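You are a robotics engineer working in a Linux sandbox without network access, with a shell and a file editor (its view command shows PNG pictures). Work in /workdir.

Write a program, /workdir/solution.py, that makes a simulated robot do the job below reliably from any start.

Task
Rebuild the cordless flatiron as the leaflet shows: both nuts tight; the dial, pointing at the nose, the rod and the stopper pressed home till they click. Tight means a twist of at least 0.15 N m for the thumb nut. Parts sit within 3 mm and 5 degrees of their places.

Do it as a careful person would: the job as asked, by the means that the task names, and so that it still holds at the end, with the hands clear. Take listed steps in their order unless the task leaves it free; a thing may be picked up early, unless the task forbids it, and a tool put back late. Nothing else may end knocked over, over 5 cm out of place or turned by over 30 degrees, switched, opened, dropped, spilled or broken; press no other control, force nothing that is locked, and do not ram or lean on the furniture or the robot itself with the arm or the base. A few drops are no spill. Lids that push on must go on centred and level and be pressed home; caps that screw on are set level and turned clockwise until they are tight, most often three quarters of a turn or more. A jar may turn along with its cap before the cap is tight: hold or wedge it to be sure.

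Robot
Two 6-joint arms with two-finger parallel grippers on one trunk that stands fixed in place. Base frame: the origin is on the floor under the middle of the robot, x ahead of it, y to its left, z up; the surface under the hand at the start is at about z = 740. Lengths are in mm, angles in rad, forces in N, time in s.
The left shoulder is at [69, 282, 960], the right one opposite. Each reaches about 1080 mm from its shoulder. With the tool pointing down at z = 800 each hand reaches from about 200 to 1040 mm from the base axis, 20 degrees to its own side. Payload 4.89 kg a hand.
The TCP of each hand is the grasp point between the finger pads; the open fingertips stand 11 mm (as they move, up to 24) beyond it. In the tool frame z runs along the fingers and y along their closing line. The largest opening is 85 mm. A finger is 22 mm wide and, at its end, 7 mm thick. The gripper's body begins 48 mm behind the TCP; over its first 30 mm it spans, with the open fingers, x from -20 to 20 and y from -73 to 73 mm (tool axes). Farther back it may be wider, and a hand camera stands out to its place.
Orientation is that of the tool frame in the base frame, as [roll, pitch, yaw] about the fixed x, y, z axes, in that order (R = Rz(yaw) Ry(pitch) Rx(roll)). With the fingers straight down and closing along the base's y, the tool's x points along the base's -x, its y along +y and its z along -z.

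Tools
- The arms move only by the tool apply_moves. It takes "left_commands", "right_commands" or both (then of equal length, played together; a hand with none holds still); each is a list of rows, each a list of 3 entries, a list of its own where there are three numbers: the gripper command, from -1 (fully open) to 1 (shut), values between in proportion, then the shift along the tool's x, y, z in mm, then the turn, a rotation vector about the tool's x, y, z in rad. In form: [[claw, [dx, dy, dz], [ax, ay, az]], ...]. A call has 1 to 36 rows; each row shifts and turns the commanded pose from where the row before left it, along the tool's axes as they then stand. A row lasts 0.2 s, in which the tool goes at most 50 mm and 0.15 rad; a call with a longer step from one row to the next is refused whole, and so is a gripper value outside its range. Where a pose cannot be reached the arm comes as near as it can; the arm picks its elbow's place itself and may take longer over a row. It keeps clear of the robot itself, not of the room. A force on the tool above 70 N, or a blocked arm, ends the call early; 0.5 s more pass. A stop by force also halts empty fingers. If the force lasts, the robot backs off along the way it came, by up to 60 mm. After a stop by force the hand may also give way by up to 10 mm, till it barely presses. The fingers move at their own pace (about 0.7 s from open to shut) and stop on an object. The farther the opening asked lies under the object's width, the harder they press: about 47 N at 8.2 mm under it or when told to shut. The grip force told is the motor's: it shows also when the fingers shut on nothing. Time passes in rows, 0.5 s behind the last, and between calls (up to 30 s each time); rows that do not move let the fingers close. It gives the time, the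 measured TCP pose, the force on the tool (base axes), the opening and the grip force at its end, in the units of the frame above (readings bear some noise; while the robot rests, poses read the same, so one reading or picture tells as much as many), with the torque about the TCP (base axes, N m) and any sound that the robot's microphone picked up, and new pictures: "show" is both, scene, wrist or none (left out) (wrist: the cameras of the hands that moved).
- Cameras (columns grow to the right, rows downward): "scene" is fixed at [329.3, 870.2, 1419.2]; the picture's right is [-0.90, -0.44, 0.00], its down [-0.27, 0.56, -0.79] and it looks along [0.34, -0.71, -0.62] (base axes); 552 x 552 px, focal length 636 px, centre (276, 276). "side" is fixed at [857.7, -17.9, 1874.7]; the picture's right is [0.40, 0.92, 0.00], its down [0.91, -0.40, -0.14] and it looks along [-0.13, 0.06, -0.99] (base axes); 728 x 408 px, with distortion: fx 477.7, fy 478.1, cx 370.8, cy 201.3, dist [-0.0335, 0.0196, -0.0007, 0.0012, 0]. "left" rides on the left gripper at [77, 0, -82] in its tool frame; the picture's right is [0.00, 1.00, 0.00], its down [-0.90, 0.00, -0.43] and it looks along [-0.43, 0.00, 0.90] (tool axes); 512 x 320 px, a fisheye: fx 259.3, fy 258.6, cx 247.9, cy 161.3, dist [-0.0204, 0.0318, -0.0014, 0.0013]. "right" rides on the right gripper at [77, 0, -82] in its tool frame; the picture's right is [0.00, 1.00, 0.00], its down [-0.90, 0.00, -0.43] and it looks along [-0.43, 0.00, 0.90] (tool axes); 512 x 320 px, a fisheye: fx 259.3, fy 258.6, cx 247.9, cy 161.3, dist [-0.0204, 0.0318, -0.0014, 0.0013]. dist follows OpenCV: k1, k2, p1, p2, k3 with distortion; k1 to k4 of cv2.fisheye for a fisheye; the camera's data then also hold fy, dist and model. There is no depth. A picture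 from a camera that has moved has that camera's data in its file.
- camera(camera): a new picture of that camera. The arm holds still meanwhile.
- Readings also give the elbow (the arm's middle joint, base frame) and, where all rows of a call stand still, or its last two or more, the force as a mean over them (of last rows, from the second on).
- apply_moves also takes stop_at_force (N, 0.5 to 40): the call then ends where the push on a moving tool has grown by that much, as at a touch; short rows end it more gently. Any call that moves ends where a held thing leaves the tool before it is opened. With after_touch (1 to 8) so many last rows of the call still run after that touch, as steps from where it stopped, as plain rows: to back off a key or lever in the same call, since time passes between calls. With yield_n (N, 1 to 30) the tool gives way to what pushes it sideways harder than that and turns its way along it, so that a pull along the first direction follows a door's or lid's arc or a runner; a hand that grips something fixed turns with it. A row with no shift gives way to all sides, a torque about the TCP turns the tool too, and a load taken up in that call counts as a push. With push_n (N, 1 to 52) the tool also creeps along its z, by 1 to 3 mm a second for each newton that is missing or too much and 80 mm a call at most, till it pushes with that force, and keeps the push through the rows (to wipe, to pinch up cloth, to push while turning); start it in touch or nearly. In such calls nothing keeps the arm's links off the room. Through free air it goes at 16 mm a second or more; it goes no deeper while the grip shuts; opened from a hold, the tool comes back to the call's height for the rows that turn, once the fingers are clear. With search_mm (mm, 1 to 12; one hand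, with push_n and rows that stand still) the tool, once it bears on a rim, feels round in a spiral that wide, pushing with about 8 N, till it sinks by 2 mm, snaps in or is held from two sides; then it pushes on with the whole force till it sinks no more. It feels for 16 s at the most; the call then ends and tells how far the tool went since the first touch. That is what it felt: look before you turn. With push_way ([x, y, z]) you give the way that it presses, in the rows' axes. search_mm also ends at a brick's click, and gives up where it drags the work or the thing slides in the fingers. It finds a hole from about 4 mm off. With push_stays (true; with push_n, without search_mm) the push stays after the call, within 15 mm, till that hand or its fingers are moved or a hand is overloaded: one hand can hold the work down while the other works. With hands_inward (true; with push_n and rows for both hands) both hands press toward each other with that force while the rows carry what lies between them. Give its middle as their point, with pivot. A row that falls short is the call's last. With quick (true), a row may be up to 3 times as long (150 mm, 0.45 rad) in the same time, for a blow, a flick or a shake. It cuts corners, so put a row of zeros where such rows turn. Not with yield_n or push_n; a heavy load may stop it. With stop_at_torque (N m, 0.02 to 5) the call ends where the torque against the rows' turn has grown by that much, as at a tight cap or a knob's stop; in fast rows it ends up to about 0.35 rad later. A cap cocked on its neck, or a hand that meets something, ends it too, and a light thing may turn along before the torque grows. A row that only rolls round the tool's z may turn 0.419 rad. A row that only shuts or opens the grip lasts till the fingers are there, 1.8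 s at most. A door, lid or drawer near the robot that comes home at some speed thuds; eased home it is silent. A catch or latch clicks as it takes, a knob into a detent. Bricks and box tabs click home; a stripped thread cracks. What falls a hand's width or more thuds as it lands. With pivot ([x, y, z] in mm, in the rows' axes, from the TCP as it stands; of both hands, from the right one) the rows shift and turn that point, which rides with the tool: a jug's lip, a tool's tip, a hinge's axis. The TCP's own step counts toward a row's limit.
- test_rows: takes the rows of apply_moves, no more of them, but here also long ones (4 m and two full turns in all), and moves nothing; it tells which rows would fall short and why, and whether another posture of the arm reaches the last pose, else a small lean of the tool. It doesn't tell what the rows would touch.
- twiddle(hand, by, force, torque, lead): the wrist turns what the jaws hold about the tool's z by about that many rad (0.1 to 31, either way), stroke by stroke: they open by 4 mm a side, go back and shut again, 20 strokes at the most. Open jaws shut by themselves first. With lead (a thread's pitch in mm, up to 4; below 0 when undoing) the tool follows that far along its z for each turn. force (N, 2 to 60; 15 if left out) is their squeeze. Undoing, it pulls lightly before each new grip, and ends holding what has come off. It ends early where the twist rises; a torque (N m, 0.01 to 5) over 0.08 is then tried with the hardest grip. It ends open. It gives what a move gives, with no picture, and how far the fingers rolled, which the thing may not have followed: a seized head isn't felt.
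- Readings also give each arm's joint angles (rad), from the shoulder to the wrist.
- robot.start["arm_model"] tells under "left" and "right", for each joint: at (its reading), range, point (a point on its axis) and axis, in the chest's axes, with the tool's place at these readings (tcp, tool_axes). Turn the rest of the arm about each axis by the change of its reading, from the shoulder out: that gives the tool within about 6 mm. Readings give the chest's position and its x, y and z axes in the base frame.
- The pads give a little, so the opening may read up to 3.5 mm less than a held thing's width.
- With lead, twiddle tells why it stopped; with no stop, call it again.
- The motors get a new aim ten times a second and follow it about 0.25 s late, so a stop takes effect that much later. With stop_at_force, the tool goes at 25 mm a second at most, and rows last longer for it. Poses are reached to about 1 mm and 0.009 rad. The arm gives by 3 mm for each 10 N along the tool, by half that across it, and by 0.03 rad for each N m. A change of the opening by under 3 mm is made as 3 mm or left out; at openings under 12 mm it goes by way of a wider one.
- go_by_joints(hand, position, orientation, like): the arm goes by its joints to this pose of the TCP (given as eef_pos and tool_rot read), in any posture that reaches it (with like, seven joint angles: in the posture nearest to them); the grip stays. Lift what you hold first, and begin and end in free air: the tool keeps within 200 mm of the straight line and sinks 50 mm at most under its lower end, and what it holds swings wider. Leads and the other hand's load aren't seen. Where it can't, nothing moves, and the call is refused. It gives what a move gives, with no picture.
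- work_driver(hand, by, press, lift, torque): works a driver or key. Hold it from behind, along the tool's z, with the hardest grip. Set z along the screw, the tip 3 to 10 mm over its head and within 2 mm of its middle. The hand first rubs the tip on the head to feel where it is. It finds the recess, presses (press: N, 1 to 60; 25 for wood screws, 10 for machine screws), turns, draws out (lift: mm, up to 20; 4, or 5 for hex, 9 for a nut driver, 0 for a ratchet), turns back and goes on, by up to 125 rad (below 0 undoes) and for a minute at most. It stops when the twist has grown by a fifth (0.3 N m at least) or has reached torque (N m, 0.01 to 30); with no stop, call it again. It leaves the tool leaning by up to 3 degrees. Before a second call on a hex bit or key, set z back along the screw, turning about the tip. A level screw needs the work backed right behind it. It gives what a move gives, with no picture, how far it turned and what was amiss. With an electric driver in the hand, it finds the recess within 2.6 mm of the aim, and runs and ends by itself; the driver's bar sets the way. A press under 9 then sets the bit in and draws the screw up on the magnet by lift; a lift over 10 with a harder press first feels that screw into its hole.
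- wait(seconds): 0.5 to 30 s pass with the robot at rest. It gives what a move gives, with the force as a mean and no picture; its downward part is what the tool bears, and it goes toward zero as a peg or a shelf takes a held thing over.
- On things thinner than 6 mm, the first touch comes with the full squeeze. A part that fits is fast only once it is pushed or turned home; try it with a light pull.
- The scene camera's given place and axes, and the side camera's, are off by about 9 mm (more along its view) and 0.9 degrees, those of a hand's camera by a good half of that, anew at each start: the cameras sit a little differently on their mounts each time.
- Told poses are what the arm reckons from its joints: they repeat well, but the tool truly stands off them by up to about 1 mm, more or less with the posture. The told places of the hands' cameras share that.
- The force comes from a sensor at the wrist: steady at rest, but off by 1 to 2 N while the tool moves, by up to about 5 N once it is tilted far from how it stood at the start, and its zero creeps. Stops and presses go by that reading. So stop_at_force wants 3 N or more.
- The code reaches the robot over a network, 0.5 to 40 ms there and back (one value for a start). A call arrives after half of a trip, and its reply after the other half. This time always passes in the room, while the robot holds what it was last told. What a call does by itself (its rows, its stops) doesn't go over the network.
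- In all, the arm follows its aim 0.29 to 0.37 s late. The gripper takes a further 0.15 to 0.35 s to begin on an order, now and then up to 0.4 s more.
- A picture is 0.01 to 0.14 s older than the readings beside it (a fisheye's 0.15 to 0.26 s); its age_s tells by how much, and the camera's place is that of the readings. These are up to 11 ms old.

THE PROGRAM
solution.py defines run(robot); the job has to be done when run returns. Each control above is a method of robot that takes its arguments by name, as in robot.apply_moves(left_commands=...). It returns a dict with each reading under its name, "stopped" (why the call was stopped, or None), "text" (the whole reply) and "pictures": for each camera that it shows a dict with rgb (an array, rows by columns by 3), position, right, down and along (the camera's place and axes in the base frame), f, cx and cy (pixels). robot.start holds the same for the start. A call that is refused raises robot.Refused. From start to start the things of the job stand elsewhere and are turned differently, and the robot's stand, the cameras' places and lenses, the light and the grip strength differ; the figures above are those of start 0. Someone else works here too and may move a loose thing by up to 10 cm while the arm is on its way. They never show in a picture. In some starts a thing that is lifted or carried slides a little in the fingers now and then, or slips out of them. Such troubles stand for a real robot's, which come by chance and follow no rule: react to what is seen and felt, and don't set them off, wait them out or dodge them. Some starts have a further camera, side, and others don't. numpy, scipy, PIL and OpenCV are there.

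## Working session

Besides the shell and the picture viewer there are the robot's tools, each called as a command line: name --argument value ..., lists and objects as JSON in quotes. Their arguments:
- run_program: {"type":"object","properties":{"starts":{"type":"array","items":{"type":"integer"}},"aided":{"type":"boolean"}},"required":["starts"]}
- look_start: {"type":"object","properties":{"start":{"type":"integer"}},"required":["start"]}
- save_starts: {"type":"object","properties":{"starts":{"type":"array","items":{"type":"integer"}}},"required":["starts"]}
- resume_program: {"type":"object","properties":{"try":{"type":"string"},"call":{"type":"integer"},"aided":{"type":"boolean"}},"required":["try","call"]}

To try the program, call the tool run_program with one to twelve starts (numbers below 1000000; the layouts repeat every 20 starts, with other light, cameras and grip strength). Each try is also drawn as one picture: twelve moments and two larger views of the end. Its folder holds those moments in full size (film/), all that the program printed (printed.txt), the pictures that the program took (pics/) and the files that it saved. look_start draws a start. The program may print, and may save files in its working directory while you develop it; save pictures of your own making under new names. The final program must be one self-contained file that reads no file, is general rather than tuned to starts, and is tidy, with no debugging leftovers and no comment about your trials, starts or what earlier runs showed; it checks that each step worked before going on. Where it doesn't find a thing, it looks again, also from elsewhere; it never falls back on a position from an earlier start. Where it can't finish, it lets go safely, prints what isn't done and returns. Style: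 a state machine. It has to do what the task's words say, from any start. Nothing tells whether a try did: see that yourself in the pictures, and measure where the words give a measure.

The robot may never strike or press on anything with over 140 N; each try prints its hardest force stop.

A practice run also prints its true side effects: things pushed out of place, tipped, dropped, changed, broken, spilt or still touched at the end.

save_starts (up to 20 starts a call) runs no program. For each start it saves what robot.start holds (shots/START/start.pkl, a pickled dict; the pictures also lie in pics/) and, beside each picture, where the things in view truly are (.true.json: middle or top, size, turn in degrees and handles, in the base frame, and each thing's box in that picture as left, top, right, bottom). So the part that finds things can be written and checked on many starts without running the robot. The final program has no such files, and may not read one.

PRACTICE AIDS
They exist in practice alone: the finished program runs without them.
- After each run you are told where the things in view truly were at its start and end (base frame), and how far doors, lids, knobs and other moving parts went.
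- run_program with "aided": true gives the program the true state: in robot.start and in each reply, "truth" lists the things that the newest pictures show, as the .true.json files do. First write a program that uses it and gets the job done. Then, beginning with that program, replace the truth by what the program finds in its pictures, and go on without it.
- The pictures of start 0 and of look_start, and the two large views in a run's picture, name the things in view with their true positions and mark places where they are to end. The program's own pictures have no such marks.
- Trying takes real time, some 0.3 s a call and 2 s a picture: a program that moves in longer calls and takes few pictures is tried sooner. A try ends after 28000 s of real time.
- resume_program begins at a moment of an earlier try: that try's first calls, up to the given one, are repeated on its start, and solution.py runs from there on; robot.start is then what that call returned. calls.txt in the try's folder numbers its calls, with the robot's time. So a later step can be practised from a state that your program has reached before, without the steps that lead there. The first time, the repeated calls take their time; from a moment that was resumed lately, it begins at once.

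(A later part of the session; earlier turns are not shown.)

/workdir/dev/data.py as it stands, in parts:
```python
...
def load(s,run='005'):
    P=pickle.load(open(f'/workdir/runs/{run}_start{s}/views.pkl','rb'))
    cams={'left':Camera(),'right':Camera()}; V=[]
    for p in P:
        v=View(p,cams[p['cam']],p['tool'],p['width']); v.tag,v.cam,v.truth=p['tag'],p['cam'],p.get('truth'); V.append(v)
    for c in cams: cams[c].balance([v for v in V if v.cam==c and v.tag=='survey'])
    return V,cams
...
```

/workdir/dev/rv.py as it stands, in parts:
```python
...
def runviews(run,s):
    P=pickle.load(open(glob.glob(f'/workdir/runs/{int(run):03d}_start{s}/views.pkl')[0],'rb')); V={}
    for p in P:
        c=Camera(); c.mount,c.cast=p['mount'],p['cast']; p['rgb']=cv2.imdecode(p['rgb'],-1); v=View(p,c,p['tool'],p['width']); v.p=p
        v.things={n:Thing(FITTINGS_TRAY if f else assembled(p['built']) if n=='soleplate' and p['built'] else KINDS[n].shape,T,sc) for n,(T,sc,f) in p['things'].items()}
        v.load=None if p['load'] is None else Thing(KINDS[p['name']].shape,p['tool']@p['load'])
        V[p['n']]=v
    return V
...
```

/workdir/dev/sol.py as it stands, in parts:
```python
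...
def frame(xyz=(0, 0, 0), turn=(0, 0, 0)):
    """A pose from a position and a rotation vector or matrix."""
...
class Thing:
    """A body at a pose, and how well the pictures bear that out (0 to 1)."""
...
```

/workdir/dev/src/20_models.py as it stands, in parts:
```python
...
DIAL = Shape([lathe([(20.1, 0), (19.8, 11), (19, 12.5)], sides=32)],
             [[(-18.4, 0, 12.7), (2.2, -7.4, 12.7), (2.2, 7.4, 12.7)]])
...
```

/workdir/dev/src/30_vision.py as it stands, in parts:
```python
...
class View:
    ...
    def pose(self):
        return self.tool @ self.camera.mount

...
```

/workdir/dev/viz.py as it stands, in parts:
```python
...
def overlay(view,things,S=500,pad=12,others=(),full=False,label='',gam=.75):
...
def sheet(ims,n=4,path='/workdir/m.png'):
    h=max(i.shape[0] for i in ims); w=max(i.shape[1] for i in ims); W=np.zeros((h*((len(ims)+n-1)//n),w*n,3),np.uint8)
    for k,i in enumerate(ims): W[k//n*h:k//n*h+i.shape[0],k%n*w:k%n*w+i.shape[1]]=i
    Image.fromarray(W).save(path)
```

```bash
cd /workdir/dev; cat src/70_job.py dbg.py rv.py build.sh
```

```text
# --------------------------------------------------------------------------
# The job
# --------------------------------------------------------------------------

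SURVEY_PLACES = ((560, 330), (750, 330), (750, 110), (560, 110))
CALIBRATION_VIEWS = ((0, -15, 260), (80, -10, 250), (80, 25, 220), (0, 25, 200), (-80, 25, 220), (-80, -10, 250))
WORK_PLACE = (600, 0)
STAGING_PLACE = (520, 240)
TILTS = [frame(turn=25 * DEG * axis) for axis in (X, -X, Y, -Y)]
SLIDES = [frame(shift, pitch * DEG * Y) for shift in (0 * Z, 6 * Z, 6 * X, -6 * X) for pitch in (0, 12, -12)]
NUT_TORQUE = 0.25
THREAD_PITCH = 1.0
TRIES_PER_PART = 8


class State(Enum):
    SURVEY = auto()
    CALIBRATE = auto()
    FIND = auto()
    GRIP = auto()
    SET_DOWN = auto()
    MOUNT = auto()
    PRESS = auto()
    SCREW = auto()
    CHECK = auto()
    RECOVER = auto()
    FINISH = auto()
    DONE = auto()


class Job:
    """The state machine: each state has a method of its name, which returns the next state."""

    def __init__(self, robot):
        self.robot, self.room = robot, Room()
        self.arms = {side: Arm(robot, side) for side in ("left", "right")}
        self.arm = self.arms["right"]
        self.to_do, self.built = list(PARTS), ()
        self.overview, self.close_ups = [], []
        self.grasp, self.goals, self.lies_plainly = None, [], False
        self.setbacks, self.trouble = 0, ""

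    def run(self):
        state = State.SURVEY
        while state is not State.DONE:
            try:
                state = getattr(self, state.name.lower())()
            except (Setback, self.robot.Refused) as trouble:
                self.setbacks, self.trouble = self.setbacks + 1, str(trouble)
                state = State.RECOVER if self.setbacks < TRIES_PER_PART else State.FINISH

    @property
    def name(self):
        return self.to_do[0]

    @property
    def part(self):
        return PARTS[self.name]

    @property
    def iron(self):
        return self.room.things["soleplate"]

    @property
    def seat(self):
        return self.iron.pose @ frame(self.part.seat)

    # ---- moving and looking

    def go(self, goal, arm=None):
        arm = arm or self.arm
        stopped = arm.follow(self.room.route(arm, goal), settle=2)
        if stopped:
            raise Setback(f"the {arm.side} arm stopped on its way: {stopped}")
        arm.trim()

    def use(self, arm):
        """Makes this the working arm, with the other one out of its way."""
        for other in self.arms.values():
            if other is not arm and gap(other.tool, other.rest)[0] > 10:
                self.go(other.rest, other)
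        self.arm = arm

    def arm_for(self, point):
        return self.arms["left" if point[1] > 150 else "right"]

    def look(self, tool):
        """A picture from this pose; it also tells anew how a carried part sits in the fingers."""
        self.go(tool)
        view = self.arm.picture()
        if self.arm.load:
            self.check_load(view)
        return view

    def look_at(self, thing, candidates=None):
        if not self.arm.load:
            self.arm.opening = FULL_OPENING
        return [self.look(tool) for tool in
                choose_viewpoints(self.room, self.arm, thing, candidates or viewpoints_around(thing))]

    def check_load(self, view):
        arm, shape = self.arm, self.arm.load.shape
        usual = (3, 0.5, 3, 0.01, 0.05, 0.02) if shape.radius > 35 else (3, 0.5, 0.03, 1e-4, 1e-4, 0.1)
        held = settle(Thing(shape, view.tool @ arm.load.pose), [view], usual, (), view.tool[:3, :3], SLIDES)
        view.carried = [held]
        if held.score < 0.3:
            raise Setback(f"the {self.name} does not show between the fingers as it should")
        arm.load = Thing(shape, inverse(view.tool) @ held.pose, held.score)

    def locate_iron(self, views):
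        iron = fit(self.iron, views, LEVEL, self.room.others("soleplate", *TRAYS), (8, 4, 3, 2))
        if iron.score < 0.4:
            raise Setback("the iron is not where it was")
        self.room.things["soleplate"] = iron

    def let_go(self):
        """Opens the fingers as far as there is room and lifts them clear."""
        arm = self.arm
        if arm.load:
            self.room.last_seen[self.name] = moved(arm.tool @ arm.load.pose, arm.load.shape.centre)
        arm.load = None
        arm.set_opening(leeway(self.room, arm, shifted(arm.aim, 2 * Z), self.grasp.width, (self.name,))[0])
        arm.rise(45)

    # ---- states

    def survey(self):
        """Looks over the table from high up and finds the large things."""
        self.overview = []
        for arm in self.arms.values():
            self.use(arm)
            places = [tool_pose((x - 30 * self.setbacks, arm.outward * y, 1060)) for x, y in SURVEY_PLACES]
            views = [self.look(tool) for tool in [arm.rest] + places]
            arm.camera.balance(views)
            self.overview += views
        self.room.map_table(self.overview)
        for name in KINDS:
            if name not in ("dial", "stopper") and not self.room.find(name, self.overview) and not KINDS[name].loose:
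                raise Setback(f"the {name} is nowhere to be seen")
        self.room.add_blocks(self.overview)
        self.room.bare |= cells_near(self.iron, 45)
        return State.FIND

    def calibrate(self):
        """Views the working arm's tray from several sides, to learn its camera and to see the small parts."""
        arm, room = self.arm, self.room
        target = max(room.trays, key=lambda tray: arm.outward * tray.centre[1]).centre
        views = [view for view in self.overview if view.camera is arm.camera]
        for yaw, back, distance in CALIBRATION_VIEWS:
            poses = (view_pose(target - nearer * X, distance, yaw * DEG, back * DEG) for nearer in range(20, 320, 30))
            clear = (pose for pose in poses if room.clearance(arm, pose, FULL_OPENING, spare=1) > 25)
            views += [self.look(pose) for pose in itertools.islice(clear, 1)]
        things = room.others("leaflet", "rod", "stopper", *TRAYS)
        calibrate(arm.camera, views, things, [room.things["leaflet"]])
        for name, thing in room.things.items():
            chosen = best_views(views, thing, count=4)
            if thing not in things and chosen and arm.outward * thing.centre[1] > -100:
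                room.things[name] = fit(scan(chosen, thing.shape, [thing.pose], 16)[0], chosen, FLAT)
        for name in self.to_do:
            if name not in room.things:
                room.find(name, views)
        arm.calibrated = True
        return State.FIND

    def search(self):
        """Looks for the part where it was last seen, then all over the table."""
        room = self.room
        places = [room.last_seen[self.name]] if self.name in room.last_seen else []
        places += [tray.centre for tray in room.trays]
        places += [place for place in box((480, 680, 880), (-450, -200, 50, 300, 550), [room.table])
                   if room.top[cell_of(place)]]
        for place in places:
            self.use(self.arm_for(place))
            if room.find(self.name, self.look_at(Thing(SEARCH_PATCH, frame(place)))):
                return
        raise Setback(f"the {self.name} is nowhere to be seen")

    def find(self):
        """Takes a close look at the next part and measures how it lies."""
        room, name = self.room, self.name
        if name not in room.things:
            self.search()
        self.use(self.arm_for(room.things[name].centre))
        if not self.arm.calibrated:
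            return State.CALIBRATE
        self.close_ups = self.look_at(room.things[name])
        room.refresh(self.close_ups, name)
        if not room.find(name, self.close_ups, room.things[name].centre):
            raise Setback(f"the {name} is not where it was")
        thing = room.things[name]
        propped = min(tray.distance(moved(thing.pose, thing.shape.skin)).min() for tray in room.trays) < -1.2
        thing = settle(thing, self.close_ups, FLAT, room.others(name), jolts=TILTS, gain=0.03 if propped else 0.15)
        self.lies_plainly = not propped and thing.score > 0.45
        if not KINDS[name].period:
            thing.pose = unrolled(thing.pose)
        room.things[name] = thing
        return State.GRIP

    def staging_goals(self):
        """Lists of poses in which to lay the part down for a better grasp, the most useful first."""
        kind = KINDS[self.name]
        if self.name == "soleplate":
            spot = self.room.free_spot(self.name, WORK_PLACE, 125, 70)
        else:
            spot = self.room.free_spot(self.name, STAGING_PLACE * np.array([1, self.arm.outward]),
                                       kind.shape.radius + 70)
        tiers = [(kind.rests[0], (0, 15, -15, 30, -30))] + [(rest, range(-180, 180, 15)) for rest in kind.rests]
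        for rest, yaws in tiers:
            yield [(abs(yaw) / 15 + above, pose) for yaw in yaws for above in (0, 3)
                   for pose in alike(self.name, resting(kind.shape, rest, yaw * DEG, spot + above * Z))]

    def plan(self):
        """Picks a grasp that serves to mount the part or, failing that, to lay it down better."""
        plans = [(State.SET_DOWN, self.part.grasps, goals) for goals in self.staging_goals()]
        if self.built and self.lies_plainly:
            plans.insert(0, (State.MOUNT, [grasp for grasp in self.part.grasps if grasp.pitch in self.part.mount_pitches],
                             [(0, pose) for pose in alike(self.name, self.seat)]))
        for ignore in ((), self.to_do):
            for state, candidates, self.goals in plans:
                self.grasp = choose_grasp(self.room, self.arm, self.name, candidates, self.goals, ignore)
                if self.grasp:
                    return state
        raise Setback(f"the fingers cannot get at the {self.name}")

    def grip(self):
        """Picks the part up, having made sure at the last moment that it is still there."""
        arm, room, name = self.arm, self.room, self.name
        next_state, thing = self.plan(), room.things[name]
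        tool = grasping_tool(thing, self.grasp)
        above = shifted(tool, (thing.corners[:, 2].max() - tool[2, 3] + 45) * Z)
        view = self.look(above)
        room.refresh([view], name)
        again = fit(thing, [view], FLAT, room.others(name))
        if gap(again.pose, thing.pose)[0] > 4 or again.score < 0.55 * thing.score:
            raise Setback(f"the {name} has moved")
        thing = fit(thing, self.close_ups + [view], FLAT, room.others(name), (3, 2))
        tool = grasping_tool(thing, self.grasp)
        arm.set_opening(leeway(room, arm, tool, self.grasp.width, (name,))[0])
        above = shifted(tool, (above[2, 3] - tool[2, 3] - 8) * Z)
        arm.slide(above)
        arm.home_in(above)
        if arm.lower(tool[2, 3], 25, 7) and arm.tool[2, 3] > tool[2, 3] + 1.5:
            raise Setback(f"the fingers met something on their way to the {name}")
        arm.set_opening(self.grasp.width - self.part.pinch)
        if abs(arm.width + 1 - self.grasp.width) > 5:
            raise Setback(f"the fingers did not close on the {name}")
        pose = self.grasp.pose if self.grasp.cant else inverse(thing.pose) @ arm.tool
        arm.load = Thing(room.things.pop(name).shape, inverse(pose))
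        if arm.rise(25, 50):
            raise Setback(f"the {name} did not come up")
        return next_state

    def release_pose(self, goals):
        tool = choose_release(self.room, self.arm, self.name, inverse(self.arm.load.pose), self.grasp.width,
                              [(cost, shifted(goal, 2 * Z)) for cost, goal in goals])[1]
        if tool is None:
            raise Setback(f"the {self.name} sits too badly in the fingers")
        return shifted(tool, -2 * Z)

    def set_down(self):
        """Lays the part on a free place of the table."""
        arm, tool = self.arm, self.release_pose(self.goals)
        self.go(shifted(tool, 15 * Z))
        arm.lower(tool[2, 3], 12, 10)
        self.room.things[self.name] = Thing(arm.load.shape, arm.tool @ arm.load.pose)
        self.let_go()
        return State.FIND if self.built else State.CHECK

    def mount(self):
        """Measures the iron and the part in the fingers, then lowers the one onto the other."""
        arm, part = self.arm, self.part
        tool = self.release_pose([(0, pose) for pose in alike(self.name, self.seat)])
        turn = inverse(self.seat) @ tool @ arm.load.pose
        travel = part.entry - part.seat[2]
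        views = self.look_at(self.iron, viewpoints_beside(shifted(tool, (STUD_TOP + 25 - part.seat[2]) * Z)))
        for clear in (14, 5):
            self.locate_iron(views)
            tool = self.seat @ turn @ inverse(arm.load.pose)
            above = shifted(tool, (travel + clear) * Z)
            if clear > 5:
                views.append(self.look(above))
        arm.slide(above, 30)
        arm.home_in(above)
        seated = tool[2, 3]
        for height, speed in ((travel - 7, 6), (5, 25), (-4, 6)):
            if arm.tool[2, 3] > seated + height and arm.lower(seated + height, speed, 12):
                break
        short = arm.tool[2, 3] - seated
        if short > (travel - 1.5 if part.fastening else 1.5):
            arm.stay(5, push_n=12, search_mm=3)
            short = arm.tool[2, 3] - seated
        if part.fastening == "screw":
            return State.SCREW
        self.let_go()
        return State.PRESS if part.fastening else State.CHECK

    def press(self):
        """Presses the part home with the shut fingertips, no harder than it takes to make it click."""
        arm, top = self.arm, moved(self.seat, KINDS[self.name].shape.high[2] * Z)
        travel = self.part.entry - self.part.seat[2]
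        self.room.things[self.name] = Thing(KINDS[self.name].shape, shifted(self.seat, travel * Z))
        tool = tool_pose(top + fingertip(0) * Z, yaw_of(self.iron.pose))
        arm.opening = 0
        self.go(shifted(tool, (travel + 6) * Z))
        del self.room.things[self.name]
        arm.clicked = False
        arm.lower(tool[2, 3] - 3, 12, 5)
        for force in (20, 35, 50):
            if not arm.clicked:
                arm.stay(8, push_n=force)
        arm.rise(45)
        return State.CHECK

    def screw(self):
        """Turns the nut clockwise until it is tight."""
        arm = self.arm
        for _ in range(3):
            text = arm.twiddle(by=25, force=15, torque=NUT_TORQUE, lead=THREAD_PITCH)
            if "twist" in text:
                break
        self.let_go()
        return State.CHECK

    def check(self):
        """Looks whether the part sits in its place."""
        name = self.name
        if self.built:
            placed = Thing(KINDS[name].shape, self.seat)
            self.room.things[name] = placed
            views = self.look_at(placed)
            del self.room.things[name]
            self.close_ups = views
        else:
            views = self.look_at(self.iron)
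            if not self.room.find(name, views, self.iron.centre):
                raise Setback("the soleplate is not where it was put")
        self.built += (self.to_do.pop(0),)
        self.iron.shape = assembled(self.built)
        self.locate_iron(views)
        self.setbacks = 0
        return State.FIND if self.to_do else State.FINISH

    def recover(self):
        return State.FINISH

    def finish(self):
        """Takes the hands clear and tells what, if anything, is left undone."""
        if self.to_do:
            print(f"Not done: {', '.join(self.to_do)} ({self.trouble}).")
        return State.DONE


def run(robot):
    Job(robot).run()


# ---- development logging
import pickle,time as _t,traceback,re
np.set_printoptions(precision=1,suppress=True,linewidth=200)
_L=[]; _P=[]; _TR={}
TN={'soleplate':'soleplate','skirt':'iron skirt','tank':'water tank','heel block':'heel block','handle':'iron handle','dial':'thermostat dial','gasket':'steam gasket','front nut':'thumb nut','rear nut':'thumb nut','rod':'anti-scale rod','stopper':'filler stopper'}
def log(*a):
    with open('log.txt','a') as f: print(*[round(float(x),2) if isinstance(x,(float,np.floating)) else x for x in a],file=f)
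def ps(T): return f"{T[:3,3]} r{turn_of(T)/DEG}"
class Spy:
    def __init__(s,r): s.r=r; s.start=r.start; s.Refused=r.Refused; s.n=0; s.t=0; s.job=None; s.state=''
    def __getattr__(s,name):
        def call(**k):
            s.n+=1; r=getattr(s.r,name)(**k); s.t=r.get('time',s.t)
            if r.get('truth'): _TR['last']=r['truth']
            if name=='camera':
                a=s.job.arms[k['camera']]; p=dict(r['pictures'][a.side]); p.update(rgb=cv2.imencode('.png',p['rgb'])[1],n=s.n,state=s.state,name=(s.job.to_do or [''])[0],cam=a.side,tool=a.tool,width=a.width,truth=r.get('truth'),mount=a.camera.mount,cast=a.camera.cast,load=None if a.load is None else a.load.pose,things={n:(t.pose,t.score,t.shape is FITTINGS_TRAY) for n,t in s.job.room.things.items()},built=s.job.built); _P.append(p)
            else:
                h=k.get('hand') or ('left' if 'left_commands' in k else 'right'); o={a:b for a,b in k.items() if 'commands' not in a and a!='hand'}
                extra=[l for l in r['text'].split('\n') if not re.match(r'(time|left_|right_|chest|\w+ joints allow|truth)',l)]
                rows=k.get(h+'_commands',[]); still=len(rows)==1 and not any(rows[0][1])
                if o or extra or still: log(f'    [{s.n}]',o or '','z',r[h+'_eef_pos'][2],'F',np.array(r[h+'_force']),'w',r[h+'_width'],'g',r[h+'_finger_force'],' | '.join(extra)[:330])
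            return r
        return call
def _truth(name,c):
    t=[t for t in _TR.get('last',[]) if t['name']==TN[name]]
    if not t: return ''
    t=min(t,key=lambda t:length(t['centre']-c)); return f"err {c-t['centre']} true yaw {t['yaw']} tilt {t['tilt']}"
def _wrap(name,after=None,state=False):
    f=getattr(Job,name)
    def g(self,*a,**k):
        if state: self.robot.state=name; log(f'[{self.robot.n}] t={self.robot.t:.0f} cpu={_t.process_time():.0f}',name.upper(),(self.to_do or [''])[0],self.arm.side[0])
        try: r=f(self,*a,**k)
        except (Setback,self.robot.Refused) as e:
            if state: log('  SETBACK',name,e)
            raise
        if after: after(self,r)
        return r
    setattr(Job,name,g)
def _found(j,r):
    if r is State.GRIP: t=j.room.things[j.name]; log('  found',t.centre,'yaw',yaw_of(t.pose)/DEG,'tilt',np.arccos(np.clip(t.pose[2,2],-1,1))/DEG,'score',t.score,_truth(j.name,t.centre))
for _s in State:
    if _s is not State.DONE: _wrap(_s.name.lower(),{'FIND':_found}.get(_s.name),True)
_wrap('plan',lambda j,r:log('  plan',r.name,'pitch',j.grasp.pitch,'cost',j.grasp.cost,'yaw',attitude(grasping_tool(j.room.things[j.name],j.grasp))[0]/DEG,'lee',leeway(j.room,j.arm,grasping_tool(j.room.things[j.name],j.grasp),j.grasp.width,(j.name,))[1]))
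_wrap('check_load',lambda j,r:log('  load',moved(j.arm.load.pose,j.arm.load.shape.centre)-moved(inverse(j.grasp.pose),j.arm.load.shape.centre),'r',turn_of(j.arm.load.pose@j.grasp.pose)/DEG,j.arm.load.score))
_wrap('locate_iron',lambda j,r:log('  iron',j.iron.pose[:3,3],yaw_of(j.iron.pose)/DEG,j.iron.score,_truth('soleplate',moved(j.iron.pose,SOLEPLATE.centre))))
def run(robot):
    spy=Spy(robot); job=spy.job=Job(spy)
    try: job.run()
    except Exception: log(traceback.format_exc()); print(traceback.format_exc()[-300:])
    pickle.dump(_P,open('views.pkl','wb'))
from viz import *
import sys,glob
def runviews(run,s):
    P=pickle.load(open(glob.glob(f'/workdir/runs/{int(run):03d}_start{s}/views.pkl')[0],'rb')); V={}
    for p in P:
        c=Camera(); c.mount,c.cast=p['mount'],p['cast']; p['rgb']=cv2.imdecode(p['rgb'],-1); v=View(p,c,p['tool'],p['width']); v.p=p
        v.things={n:Thing(FITTINGS_TRAY if f else assembled(p['built']) if n=='soleplate' and p['built'] else KINDS[n].shape,T,sc) for n,(T,sc,f) in p['things'].items()}
        v.load=None if p['load'] is None else Thing(KINDS[p['name']].shape,p['tool']@p['load'])
        V[p['n']]=v
    return V
def draw(v,things=None,k=1.):
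    im=cv2.resize((255*(v.rgb/255.)**.8).astype(np.uint8),None,fx=k,fy=k,interpolation=cv2.INTER_CUBIC)
    if things is None: things=[t for n,t in v.things.items() if n not in('leaflet',)+TRAYS]+([v.load] if v.load else [])
    for t in things:
        pts,px,n,sz,sure=outline(v,t); ok=v.shows(pts+1.5*unit(v.eye-pts),[o for o in things if o is not t])&sure
        for q in (px[ok]+.5)*k-.5: cv2.circle(im,(int(q[0]*16),int(q[1]*16)),10,(255,0,0),-1,cv2.LINE_AA,4)
    cv2.putText(im,f"{v.p['n']} {v.p['state']} {v.p['name']}",(3,14),0,.5,(0,255,0),1,cv2.LINE_AA); return im
if __name__=='__main__':
    ims=[]
    for a in sys.argv[2:]:
        s,ns=a.split(':'); V=runviews(sys.argv[1],s)
        for r in ns.split(','):
            lo,hi=(list(map(int,r.split('-')))*2)[:2]; ims+=[draw(v) for n,v in V.items() if lo<=n<=hi]
    sheet(ims,min(3,len(ims)))
#!/bin/sh
cd /workdir/dev && cat src/[0-9]*.py > sol.py && cat sol.py $1 > ../solution.py
```

```bash
cd /workdir; ls; ls runs; cat runs/007_start4/log.txt | cut -c1-260
```

```text
dev
m.png
m_scene0.png
m_scene1.png
pics
runs
shots
solution.py
start0
summ.py
002_start7
003_start12
004_start17
004_start6
005_start0
005_start1
005_start10
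005_start14
005_start16
005_start18
005_start2
005_start3
005_start4
005_start5
005_start8
005_start9
006_start3
007_start4
007_start5
[0] t=0 cpu=1 SURVEY soleplate r
[22] t=27 cpu=10 FIND soleplate r
[22] t=27 cpu=10 CALIBRATE soleplate r
[34] t=53 cpu=14 FIND soleplate r
  found [712.3 103.5 795. ] yaw 12.45 tilt 0.0 score 0.65 err [-0.7  0.5  0. ] true yaw 12.0 tilt 0
[38] t=63 cpu=15 GRIP soleplate r
  plan SET_DOWN pitch 0 cost 0.0 yaw 102.45 lee 0
    [41]  z 894.9 F [ 0.  -0.8  0.5] w 24.3 g 0.3 
    [46] {'stop_at_force': 7} z 835.3 F [ 0.3 -0.2  0.6] w 24.3 g 0.0 
    [47]  z 835.3 F [-0.4 -0.6  0.5] w 6.1 g 44.1 
[48] t=78 cpu=16 SET_DOWN soleplate r
    [50] {'stop_at_force': 10} z 854.4 F [ 0.6  0.2 -1.7] w 6.1 g 44.1 stopped in row 4 (right hand): the force on the tool changed by as much as was asked; the commanded pose now lies on the row's line, as far along as the tool got
    [51]  z 854.4 F [0.2 0.2 0. ] w 23.9 g 0.1 
[52] t=84 cpu=16 CHECK soleplate r
  iron [553.2   4.7 740.5] 0.89 0.74 err [0.1 0.4 0.5] true yaw 1.0 tilt 0
[56] t=90 cpu=17 FIND gasket r
  found [ 634.6 -391.   744.7] yaw 0.0 tilt 0.0 score 0.81 err [-0.4 -0.  -0.3] true yaw 92.0 tilt 0
[60] t=97 cpu=17 GRIP gasket r
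  plan MOUNT pitch 0 cost 0.0 yaw 15.0 lee 0
    [63]  z 795.0 F [ 0.5  0.  -0.6] w 39.9 g 0.2 
    [65] {'stop_at_force': 7} z 766.0 F [-0.1 -0.4  0.2] w 39.5 g 0.1 
    [66]  z 766.0 F [ 0.1 -0.7  0.5] w 19.8 g 7.9 
[67] t=108 cpu=18 MOUNT gasket r
  load [0.4 0.4 0.3] r [ 0.1 -0.  -0. ] 0.71
  load [0.4 0.4 0.3] r [ 0.1 -0.  -0. ] 0.72
  iron [552.5   4.4 740.6] 0.98 0.7 err [-0.5  0.2  0.6] true yaw 1.0 tilt 0
  load [0.4 0.4 0.3] r [ 0.1 -0.  -0. ] 0.7
  iron [552.4   4.6 740.7] 0.87 0.69 err [-0.6  0.3  0.7] true yaw 1.0 tilt 0
    [78] {'stop_at_force': 12} z 805.8 F [ 0.4 -0.3  0.2] w 19.8 g 7.8 
    [79] {'stop_at_force': 12} z 780.2 F [0.1 0.  0.4] w 20.9 g 13.7 
    [80] {'stop_at_force': 12} z 775.8 F [-2.3 -2.   9.5] w 20.9 g 13.8 
    [81]  z 775.7 F [-0.1 -0.6  0.8] w 25.5 g 0.0 
[82] t=130 cpu=18 CHECK gasket r
  iron [552.7   4.8 741.2] 0.97 0.65 err [-0.3  0.6  1.2] true yaw 1.0 tilt 0
[86] t=135 cpu=18 FIND skirt r
[87] t=138 cpu=18 CALIBRATE skirt l
[99] t=155 cpu=20 FIND skirt l
  found [730.6 310.6 759.5] yaw 6.71 tilt 0.0 score 0.77 err [-1.4 -0.4  0.5] true yaw 7.0 tilt 0
[103] t=162 cpu=21 GRIP skirt l
  plan MOUNT pitch 0 cost 0.0 yaw 6.71 lee 0
    [106]  z 817.3 F [-0.6 -0.1  0.3] w 71.1 g 0.1 
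    [108] {'stop_at_force': 7} z 778.3 F [-0.6  0.   0.2] w 71.1 g 0.1 
    [109]  z 778.4 F [-0.3 -0.4  0. ] w 54.0 g 39.8 
[110] t=172 cpu=21 MOUNT skirt l
  load [0.  0.2 0.9] r [ 0.6  0.2 -0.2] 0.76
  load [0.  0.2 0.9] r [ 0.6  0.1 -0.2] 0.74
  iron [559.3   5.  742.2] -0.18 0.42 err [ 6.3 -0.2  2.2] true yaw 1.0 tilt 0
  load [0.  0.2 0.9] r [ 0.7  0.2 -0.2] 0.77
  iron [553.    4.8 740.4] 0.64 0.79 err [-0.   0.3  0.4] true yaw 1.0 tilt 0
    [118] {'stop_at_force': 12} z 876.0 F [-0.1 -0.6 -0.4] w 54.0 g 39.9 
    [119] {'stop_at_force': 12} z 786.5 F [ 0.  -0.2  0.1] w 54.0 g 39.5 
    [120] {'stop_at_force': 12} z 782.3 F [-2.2  0.4  9.6] w 54.0 g 39.7 
    [121]  z 782.3 F [-0.4 -0.6  0.8] w 71.1 g 0.1 
[122] t=194 cpu=21 CHECK skirt l
  iron [553.8   4.3 740.7] 0.45 0.73 err [ 0.8 -0.3  0.7] true yaw 1.0 tilt 0
[126] t=200 cpu=22 FIND dial l
  found [ 764.2 -254.1  752.3] yaw -92.19 tilt 0.0 score 0.45 err [ 0.2 -0.1  0.3] true yaw -92.0 tilt 0
[131] t=210 cpu=22 GRIP dial r
  plan MOUNT pitch 0 cost 0.0 yaw -32.19 lee 0
    [134]  z 803.5 F [ 0.1 -0.4  0.4] w 59.3 g 0.0 
    [136] {'stop_at_force': 7} z 772.0 F [ 0.2 -0.5  0.9] w 59.3 g 0.1 
    [137]  z 772.0 F [ 0.3 -0.6  1. ] w 42.2 g 38.2 
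[138] t=223 cpu=23 MOUNT dial r
  load [0.2 0.3 0.9] r [0.1 0.1 2. ] 0.7
  load [0.2 0.3 0.9] r [0.1 0.1 1.8] 0.69
  iron [553.2   3.4 741.6] 0.78 0.67 err [ 0.2 -1.   1.6] true yaw 1.0 tilt 0
  load [0.  0.4 0.9] r [0.1 0.1 0.7] 0.63
  iron [553.3   3.6 741.7] 0.72 0.62 err [ 0.3 -0.8  1.7] true yaw 1.0 tilt 0
    [146] {'stop_at_force': 12} z 802.6 F [-1.2  0.   4. ] w 42.2 g 38.3 
    [147] {'stop_at_force': 12} z 802.6 F [-1.4  0.3  4.4] w 42.2 g 38.5 
    [148] {'stop_at_force': 12} z 802.1 F [0.3 0.1 1.5] w 42.2 g 38.7 stopped in row 7 (right hand): the force on the tool changed by as much as was asked; the commanded pose now lies on the row's line, as far along as the tool got
    [149]  z 802.1 F [-0.2 -0.6  0.5] w 58.9 g 0.0 
[150] t=241 cpu=23 PRESS dial r
    [152] {'stop_at_force': 5} z 808.4 F [-0.1 -0.5  1.3] w 0.0 g 35.1 stopped in row 9 (right hand): the force on the tool changed by as much as was asked; the commanded pose now lies on the row's line, as far along as the tool got
    [153] {'push_n': 20} z 806.8 F [-3.  -2.4 19.9] w 0.0 g 35.3 heard: snap
    [154] {'push_n': 35} z 806.7 F [-6.4 -4.6 35.7] w 0.0 g 34.3 
    [155] {'push_n': 50} z 806.6 F [-9.7 -6.6 50.5] w 0.0 g 34.7 
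[156] t=255 cpu=23 CHECK dial r
  iron [554.    4.4 741.9] 0.77 0.67 err [-0.   0.1  1.9] true yaw 1.0 tilt 0
[160] t=261 cpu=24 FIND heel block r
  found [728.6 451.3 773.5] yaw -27.78 tilt 0.0 score 0.71 err [-0.4  0.3  0.5] true yaw -28.0 tilt 0
[165] t=271 cpu=24 GRIP heel block l
  plan MOUNT pitch 0 cost 0.0 yaw 62.22 lee 0
    [168]  z 847.0 F [-0.6  0.2 -0.4] w 51.3 g 0.1 
    [170] {'stop_at_force': 7} z 794.7 F [-0.7 -0.8  0.6] w 51.3 g 0.0 
    [171]  z 795.0 F [-0.6  0.   0.4] w 31.5 g 43.9 
[172] t=284 cpu=25 MOUNT heel block l
  load [-2.7 -0.1  3.1] r [-0.   0.   0.4] 0.67
  load [-2.7 -0.1  3.2] r [0.1 0.1 0.9] 0.68
  iron [553.8   4.5 741.7] 0.57 0.7 err [-0.2  0.   1.7] true yaw 1.0 tilt 0
  load [-2.7 -0.1  3.2] r [0.1 0.  0.4] 0.69
  iron [553.7   4.7 741.3] 0.48 0.66 err [-0.4  0.1  1.3] true yaw 1.0 tilt 0
    [182] {'stop_at_force': 12} z 896.3 F [-0.3 -0.1 -0.2] w 31.5 g 44.1 
    [183] {'stop_at_force': 12} z 826.2 F [-0.3 -0.3 -0.3] w 31.5 g 43.9 
    [184] {'stop_at_force': 12} z 820.9 F [-1.7  0.   5.9] w 31.5 g 43.7 
    [185]  z 820.9 F [-0.6 -0.3  0.3] w 51.3 g 0.0 
[186] t=310 cpu=25 CHECK heel block l
  iron [553.9   4.5 741.2] 0.45 0.72 err [-0.2 -0.1  1.2] true yaw 1.0 tilt 0
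[190] t=315 cpu=26 FIND tank l
  found [652.  417.4 773.5] yaw 6.55 tilt 0.0 score 0.69 err [-0.  -0.6  0.5] true yaw 7.0 tilt 0
[194] t=322 cpu=27 GRIP tank l
  plan MOUNT pitch 0 cost 0.0 yaw 6.55 lee 0
    [197]  z 845.1 F [-0.6 -0.2  0.3] w 69.9 g 0.0 
    [202] {'stop_at_force': 7} z 785.0 F [-0.8 -0.2  0.5] w 69.9 g 0.0 
    [203]  z 785.0 F [-0.8 -0.2  0.5] w 52.1 g 37.8 
[204] t=336 cpu=27 MOUNT tank l
  load [-0.2  0.1  0.7] r [ 0.  -0.2  0.1] 0.77
  load [-0.2  0.1  0.7] r [-0.1 -0.1  0. ] 0.74
  iron [553.6   4.4 741. ] 0.5 0.71 err [-0.4 -0.1  1. ] true yaw 1.0 tilt 0
  load [-0.1  0.1  0.6] r [0.2 0.  0.1] 0.73
  iron [553.6   4.3 741. ] 0.58 0.72 err [-0.4 -0.2  1.1] true yaw 1.0 tilt 0
    [212] {'stop_at_force': 12} z 883.3 F [-1.1 -0.4  0. ] w 52.1 g 37.7 
    [213] {'stop_at_force': 12} z 864.7 F [-1.  -0.6  0.1] w 52.1 g 37.1 stopped in row 7 (left hand): the force on the tool changed by as much as was asked; the commanded pose now lies on the row's line, as far along as the tool got
    [214] {'push_n': 12, 'search_mm': 3} z 814.4 F [-1.3  0.4  2.5] w 52.1 g 37.1 the left tool went since the first touch: [-1.4, 0.0, -50.3] | stopped in row 5 (left hand): it sank and bears again, or is held from two sides; the commanded pose is now the mea
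    [215]  z 814.4 F [-0.9 -0.4  0.5] w 70.3 g 0.1 
[216] t=361 cpu=27 CHECK tank l
  iron [552.6   4.1 741.6] 0.44 0.73 err [-0.5 -0.5  1.6] true yaw 1.0 tilt 0
[220] t=365 cpu=28 FIND handle l
  found [ 884.  -236.9  754. ] yaw -78.07 tilt 0.0 score 0.72 err [-0.   0.1 -0. ] true yaw -78.0 tilt 0
[225] t=374 cpu=29 GRIP handle r
  plan MOUNT pitch 0 cost 0.0 yaw -78.07 lee 0
    [228]  z 806.8 F [ 0.6 -0.1  0.9] w 47.9 g 0.1 
    [230] {'stop_at_force': 7} z 771.7 F [-0.1 -0.3  1.1] w 47.9 g 0.0 
    [231]  z 771.7 F [-0.3 -0.6  1.5] w 30.0 g 44.5 
[232] t=386 cpu=29 MOUNT handle r
  load [0.1 0.5 2.9] r [-0.8  0.   0. ] 0.83
  load [0.2 0.5 2.7] r [-1.3  0.2  0. ] 0.85
  iron [552.9   4.1 741.9] 0.74 0.6 err [-0.1 -0.2  1.9] true yaw 1.0 tilt 0
  load [0.2 0.5 2.6] r [-1.5  0.3 -0. ] 0.87
  iron [552.9   4.2 741.9] 0.7 0.63 err [-0.2 -0.2  1.9] true yaw 1.0 tilt 0
    [243] {'stop_at_force': 12} z 874.6 F [-0.7  1.8  1. ] w 30.0 g 44.2 
    [244] {'stop_at_force': 12} z 859.0 F [0.2 2.3 1.3] w 30.0 g 43.9 
    [245] {'stop_at_force': 12} z 854.1 F [-1.1 -1.5  9.1] w 30.0 g 44.3 
    [246]  z 854.1 F [ 0.3 -0.4  0.6] w 47.9 g 0.1 
[247] t=408 cpu=30 CHECK handle r
  iron [552.9   3.9 741.5] 0.61 0.7 err [-0.1  0.4  1.5] true yaw 0.0 tilt 0
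[251] t=413 cpu=30 FIND front nut r
  found [ 796.5 -157.6  754. ] yaw 0.0 tilt 0.0 score 0.64 err [ 0.5  0.4 -0. ] true yaw 164.0 tilt 0
[255] t=418 cpu=30 GRIP front nut r
  plan MOUNT pitch 0 cost 0.7 yaw 15.0 lee 0
    [258]  z 806.9 F [-0.6 -0.8 -0.1] w 41.4 g 0.1 
    [260] {'stop_at_force': 7} z 774.8 F [-0.1 -0.7  0.4] w 41.4 g 0.1 
    [261]  z 774.8 F [ 0.  -0.6  0.5] w 23.9 g 37.3 
[262] t=427 cpu=31 MOUNT front nut r
    [263]  z 901.3 F [-0.3 -0.1  0.4] w 14.4 g 0.0 heard: thud | stopped in row 6 (right hand): the held thing left the tool; the commanded pose is now the measured one
  SETBACK mount the right arm stopped on its way: stopped in row 6 (right hand): the held thing left the tool; the commanded pose is now the measured one
[263] t=429 cpu=31 RECOVER front nut r
[263] t=429 cpu=31 FINISH front nut r
```

View /workdir/start0/pics/000_scene.png

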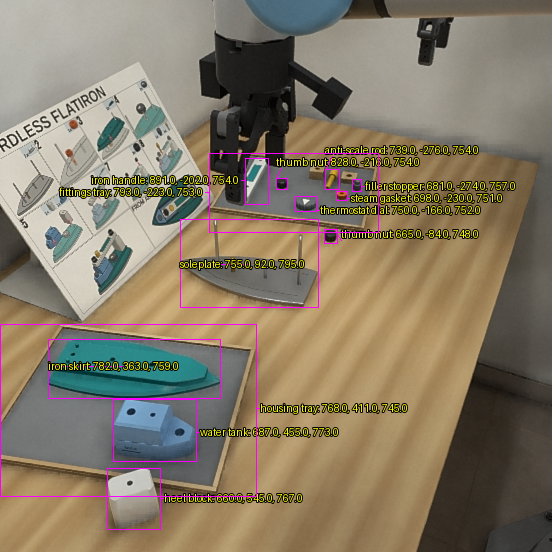

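```bash
cd /workdir/dev; export OMP_NUM_THREADS=1 OPENBLAS_NUM_THREADS=1; cat viz.py data.py; cat > /tmp/a.py <<'E'
import pickle,numpy as np
P=pickle.load(open('/workdir/runs/007_start4/views.pkl','rb'))
for p in P:
    if p['n'] in (2,85,125,159,250):
        print(p['n'],p['state'],p['name'])
        for t in p['truth']: print('   ',{k:v for k,v in t.items() if k not in('box',)})
E
python3 /tmp/a.py | cut -c1-250; ls ../runs/007_start4 ../shots/0; cat ../shots/0/pics/*scene*.true.json | tr -d ' \n' | cut -c1-3000
```

```text
from sol import *
import pickle
from PIL import Image,ImageDraw
np.set_printoptions(precision=2,suppress=True,linewidth=170)
SH={'soleplate':SOLEPLATE,'steam gasket':GASKET,'iron skirt':SKIRT,'water tank':TANK,'heel block':HEEL,'iron handle':HANDLE,'thermostat dial':DIAL,'thumb nut':NUT,'anti-scale rod':ROD,'filler stopper':STOPPER,'housing tray':TRAY,'fittings tray':FITTINGS_TRAY,'leaflet':LEAFLET}
NM={id(v):k for k,v in SH.items()}
def true_thing(t):
    sh=SH[t['name']]; yaw=t['yaw']*DEG+(np.pi/2 if t['name']=='leaflet' else 0)
    T=frame(t['centre'],yaw*Z)@frame(-sh.centre)
    if t['tilt']==0: T[2,3]=t['foot_top_z'][0]
    return Thing(sh,T)
def overlay(view,things,S=500,pad=12,others=(),full=False,label='',gam=.75):
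    uv=np.concatenate([view.project(t.corners) for t in things]) if not full else np.array([[0,0],[512,320.]])
    lo=np.maximum(uv.min(0)-pad,0); hi=np.minimum(uv.max(0)+pad,[512,320]); c=(lo+hi)/2; r=max((hi-lo).max()/2,10); k=S/(2*r)
    M=np.array([[k,0,S/2-k*c[0]],[0,k,S/2-k*c[1]]]); im=cv2.warpAffine(view.rgb,M,(S,S),flags=cv2.INTER_CUBIC)
    im=(255*(im/255.)**gam).astype(np.uint8)
    for t in things:
        pts,px,n,sz,sure=outline(view,t); ok=view.shows(pts+1.5*unit(view.eye-pts),[o for o in list(others)+list(things) if o is not t])
        for p,s in zip(px[ok],sure[ok]):
            q=M@np.r_[p,1]; cv2.circle(im,(int(q[0]*16),int(q[1]*16)),14,(255,0,0) if s else (255,0,255),-1,cv2.LINE_AA,4)
    cv2.putText(im,label,(3,14),0,.45,(0,255,0),1,cv2.LINE_AA)
    return im[int(S*.18):int(S*.82)+1] if full and not label else im
def sheet(ims,n=4,path='/workdir/m.png'):
    h=max(i.shape[0] for i in ims); w=max(i.shape[1] for i in ims); W=np.zeros((h*((len(ims)+n-1)//n),w*n,3),np.uint8)
    for k,i in enumerate(ims): W[k//n*h:k//n*h+i.shape[0],k%n*w:k%n*w+i.shape[1]]=i
    Image.fromarray(W).save(path)
from viz import *
import time
STARTS=[0,1,2,3,4,5,8,9,10,14,16,18]
def load(s,run='005'):
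    P=pickle.load(open(f'/workdir/runs/{run}_start{s}/views.pkl','rb'))
    cams={'left':Camera(),'right':Camera()}; V=[]
    for p in P:
        v=View(p,cams[p['cam']],p['tool'],p['width']); v.tag,v.cam,v.truth=p['tag'],p['cam'],p.get('truth'); V.append(v)
    for c in cams: cams[c].balance([v for v in V if v.cam==c and v.tag=='survey'])
    return V,cams
def truth(V):
    tr={}
    for v in V:
        nuts=[t for t in v.truth if t['name']=='thumb nut']
        for t in v.truth:
            if t['name']!='thumb nut': tr.setdefault(t['name'],t)
        if len(nuts)==2:
            for i,t in enumerate(nuts): tr.setdefault(f'nut{i}',t)
    return tr
def loadc(s):
    V,c=load(s); m=pickle.load(open(f'/workdir/dev/mount{s}.pkl','rb'))
    for h in c: c[h].mount=m[h]
    return V,truth(V)
../runs/007_start4:
calls.txt
film
film.png
log.txt
pics
printed.txt
solution.py
views.pkl

../shots/0:
pics
start.pkl
{"time_s":0.0,"things":[{"name":"soleplate","centre":[755.0,92.0,795.0],"size":[240.0,108.0,110.0],"yaw":-172.0,"tilt":0,"foot_top_z":[740.0,850.0],"box":[180,219,318,307]},{"name":"steamgasket","centre":[698.0,-230.0,751.0],"size":[22.0,21.0,10.0],"yaw":9.0,"tilt":0,"foot_top_z":[746.0,755.0],"box":[336,191,347,200]},{"name":"ironskirt","centre":[782.0,363.0,759.0],"size":[238.0,106.0,27.0],"yaw":16.0,"tilt":0,"foot_top_z":[746.0,773.0],"box":[48,339,220,398]},{"name":"watertank","centre":[687.0,455.0,773.0],"size":[93.0,52.0,55.0],"yaw":16.0,"tilt":0,"foot_top_z":[746.0,801.0],"box":[113,399,196,461]},{"name":"heelblock","centre":[660.0,545.0,767.0],"size":[34.0,52.0,55.0],"yaw":-43.0,"tilt":0,"foot_top_z":[740.0,795.0],"box":[107,468,160,529]},{"name":"ironhandle","centre":[891.0,-202.0,754.0],"size":[179.0,30.0,16.0],"yaw":-78.0,"tilt":0,"foot_top_z":[746.0,762.0],"box":[245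,158,268,204]},{"name":"thermostatdial","centre":[750.0,-166.0,752.0],"size":[42.0,42.0,13.0],"yaw":-78.0,"tilt":0,"foot_top_z":[746.0,759.0],"box":[295,196,316,211]},{"name":"thumbnut","centre":[665.0,-84.0,748.0],"size":[24.0,24.0,16.0],"yaw":87.0,"tilt":0,"foot_top_z":[740.0,756.0],"box":[324,229,337,243]},{"name":"thumbnut","centre":[828.0,-216.0,754.0],"size":[24.0,24.0,16.0],"yaw":-78.0,"tilt":0,"foot_top_z":[746.0,762.0],"box":[276,178,287,189]},{"name":"anti-scalerod","centre":[739.0,-276.0,754.0],"size":[18.0,18.0,60.0],"yaw":40.0,"tilt":84,"foot_top_z":[741.0,767.0],"box":[325,169,339,189]},{"name":"fillerstopper","centre":[681.0,-274.0,757.0],"size":[18.0,18.0,23.0],"yaw":168.0,"tilt":180,"foot_top_z":[746.0,769.0],"box":[352,179,361,191]},{"name":"housingtray","centre":[768.0,411.0,745.0],"size":[250.0,310.0,11.0],"yaw":-74.0,"tilt":0,"foot_top_z":[740.0,751.0],"box":[0,324,256,496]},{"name":"fittingstray","centre":[793.0,-223.0,753.0],"size":[250.0,310.0,26.0],"yaw":-78.0,"tilt":0,"foot_top_z":[740.0,766.0],"box":[209,153,378,232]}]}
```

```bash
cd /workdir/dev; export OMP_NUM_THREADS=1 OPENBLAS_NUM_THREADS=1; cat > /tmp/a.py <<'E'
import pickle,numpy as np
P=pickle.load(open('/workdir/runs/007_start4/views.pkl','rb'))
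print([(p['n'],p['state'][:2]) for p in P])
for p in P:
    if p['state']=='check' and p['name'] in('gasket','dial','handle') and p['n']%2==0 or p['n']==251:
        print(p['n'],p['state'],p['name'])
        for t in p['truth']:
            if t.get('centre',[999])[0]<680 and abs(t['centre'][1])<60: print('   ',{k:v for k,v in t.items() if k not in('box',)})
E
python3 /tmp/a.py | cut -c1-1250; cat ../runs/007_start4/printed.txt
```

```text
[(3, 'su'), (5, 'su'), (7, 'su'), (9, 'su'), (11, 'su'), (14, 'su'), (16, 'su'), (18, 'su'), (20, 'su'), (22, 'su'), (24, 'ca'), (26, 'ca'), (28, 'ca'), (30, 'ca'), (32, 'ca'), (34, 'ca'), (36, 'fi'), (38, 'fi'), (40, 'gr'), (54, 'ch'), (56, 'ch'), (58, 'fi'), (60, 'fi'), (62, 'gr'), (69, 'mo'), (71, 'mo'), (73, 'mo'), (84, 'ch'), (86, 'ch'), (89, 'ca'), (91, 'ca'), (93, 'ca'), (95, 'ca'), (97, 'ca'), (99, 'ca'), (101, 'fi'), (103, 'fi'), (105, 'gr'), (112, 'mo'), (114, 'mo'), (116, 'mo'), (124, 'ch'), (126, 'ch'), (129, 'fi'), (131, 'fi'), (133, 'gr'), (140, 'mo'), (142, 'mo'), (144, 'mo'), (158, 'ch'), (160, 'ch'), (163, 'fi'), (165, 'fi'), (167, 'gr'), (174, 'mo'), (176, 'mo'), (178, 'mo'), (188, 'ch'), (190, 'ch'), (192, 'fi'), (194, 'fi'), (196, 'gr'), (206, 'mo'), (208, 'mo'), (210, 'mo'), (218, 'ch'), (220, 'ch'), (223, 'fi'), (225, 'fi'), (227, 'gr'), (234, 'mo'), (236, 'mo'), (238, 'mo'), (249, 'ch'), (251, 'ch'), (253, 'fi'), (255, 'fi'), (257, 'gr')]
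84 check gasket
    {'name': 'soleplate', 'centre': [601.0, 5.0, 795.0], 'size': [240.0, 108.0, 110.0], 'yaw': 1.0, 'tilt': 0, 'foot_top_z': [740.0, 850.0]}
    {'name': 'steam gasket', 'centre': [581.0, 5.0, 755.0], 'size': [22.0, 21.0, 10.0], 'yaw': 88.0, 'tilt': 0, 'foot_top_z': [750.0, 759.0]}
86 check gasket
    {'name': 'soleplate', 'centre': [601.0, 5.0, 795.0], 'size': [240.0, 108.0, 110.0], 'yaw': 1.0, 'tilt': 0, 'foot_top_z': [740.0, 850.0]}
    {'name': 'steam gasket', 'centre': [581.0, 5.0, 755.0], 'size': [22.0, 21.0, 10.0], 'yaw': 88.0, 'tilt': 0, 'foot_top_z': [750.0, 759.0]}
158 check dial
    {'name': 'soleplate', 'centre': [602.0, 5.0, 795.0], 'size': [240.0, 108.0, 110.0], 'yaw': 1.0, 'tilt': 0, 'foot_top_z': [740.0, 850.0]}
    {'name': 'steam gasket', 'centre': [582.0, 5.0, 755.0], 'size': [22.0, 21.0, 10.0], 'yaw': 87.0, 'tilt': 0, 'foot_top_z': [750.0, 759.0]}
    {'name': 'iron skirt', 'centre': [603.0, 5.0, 763.0], 'size': [238.0, 106.0, 27.0], 'yaw': 1.0, 'tilt': 0, 'foot_top_z': [750.0, 777.0]}
    {'name': 'thermostat dial', 'centre': [641.0, 6.0, 777.0], 'size': [42.0, 42.0, 13.0], 'yaw': 4.0, 'tilt': 0, 'foot_top_z': [770.0, 783.0]}
160 check dial
    {'name': 'soleplate', 'centre': [602.0, 5.0, 795.0], 'size': [240.0, 108.0, 110.0], 'yaw': 1.0, 'tilt': 0, 'foot_top_z': [740.0, 850.0]}
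    {'name': 'steam gasket', 'centre': [582.0, 5.0, 755.0], 'size': [22.0, 21.0, 10.0], 'yaw': 87.0, 'tilt': 0, 'foot_top_z': [750.0, 759.0]}
    {'name': 'iron skirt', 'centre': [603.0, 5.0, 763.0], 'size': [238.0, 106.0, 27.0], 'yaw': 1.0, 'tilt': 0, 'foot_top_z': [750.0, 777.0]}
    {'name': 'thermostat dial', 'centre': [641.0, 6.0, 777.0], 'size': [42.0, 42.0, 13.0], 'yaw': 4.0, 'tilt': 0, 'foot_top_z': [770.0, 783.0]}
251 check handle
    {'name': 'soleplate', 'centre': [601.0, 4.0, 795.0], 'size': [240.0, 108.0, 110.0], 'yaw': 0.0, 'tilt': 0, 'foot_top_z': [740.0, 850.0]}
    {'name': 'steam gasket', 'centre': [581.0, 4.0, 755.0], 'size': [22.0, 21.0, 10.0], 'yaw': 87.0, 'tilt': 0, 'foot_top_z': [750.0, 759.0]}
    {'name': 'iron skirt', 'centre': [603.0, 4.0, 763.0], 'size': [238.0, 106.0, 27.0], 'yaw': 0.0, 'tilt': 0, 'foot_top_z': [750.0, 777.0]}
    {'name': 'water tank', 'centre': [550.0, 4.0, 797.0], 'size': [93.0, 52.0, 55.0], 'yaw': 0.0, 'tilt': 0, 'foot_top_z': [770.0, 825.0]}
    {'name': 'iron handle', 'centre': [627.0, 5.0, 833.0], 'size': [179.0, 30.0, 16.0], 'yaw': 0.0, 'tilt': 0, 'foot_top_z': [825.0, 841.0]}
    {'name': 'thermostat dial', 'centre': [640.0, 5.0, 777.0], 'size': [42.0, 42.0, 13.0], 'yaw': 4.0, 'tilt': 0, 'foot_top_z': [770.0, 783.0]}
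Not done: front nut, rear nut, stopper, rod (the right arm stopped on its way: stopped in row 6 (right hand): the held thing left the tool; the commanded pose is now the measured one).
```

```bash
cd /workdir/dev; export OMP_NUM_THREADS=1 OPENBLAS_NUM_THREADS=1; cat > /tmp/a.py <<'E'
import sys; sys.path.insert(0,'/workdir/dev')
from rv import *
V=runviews(7,4)
ims=[overlay(V[n],[V[n].things['soleplate']],600) for n in (56,69,86)]
for n in (158,160,144):
    v=V[n]; ims.append(overlay(v,[v.load or Thing(DIAL,v.things['soleplate'].pose@frame((87,0,29)))],600,pad=20))
sheet(ims,3)
E
python3 /tmp/a.py
```

```text
(no output)
```

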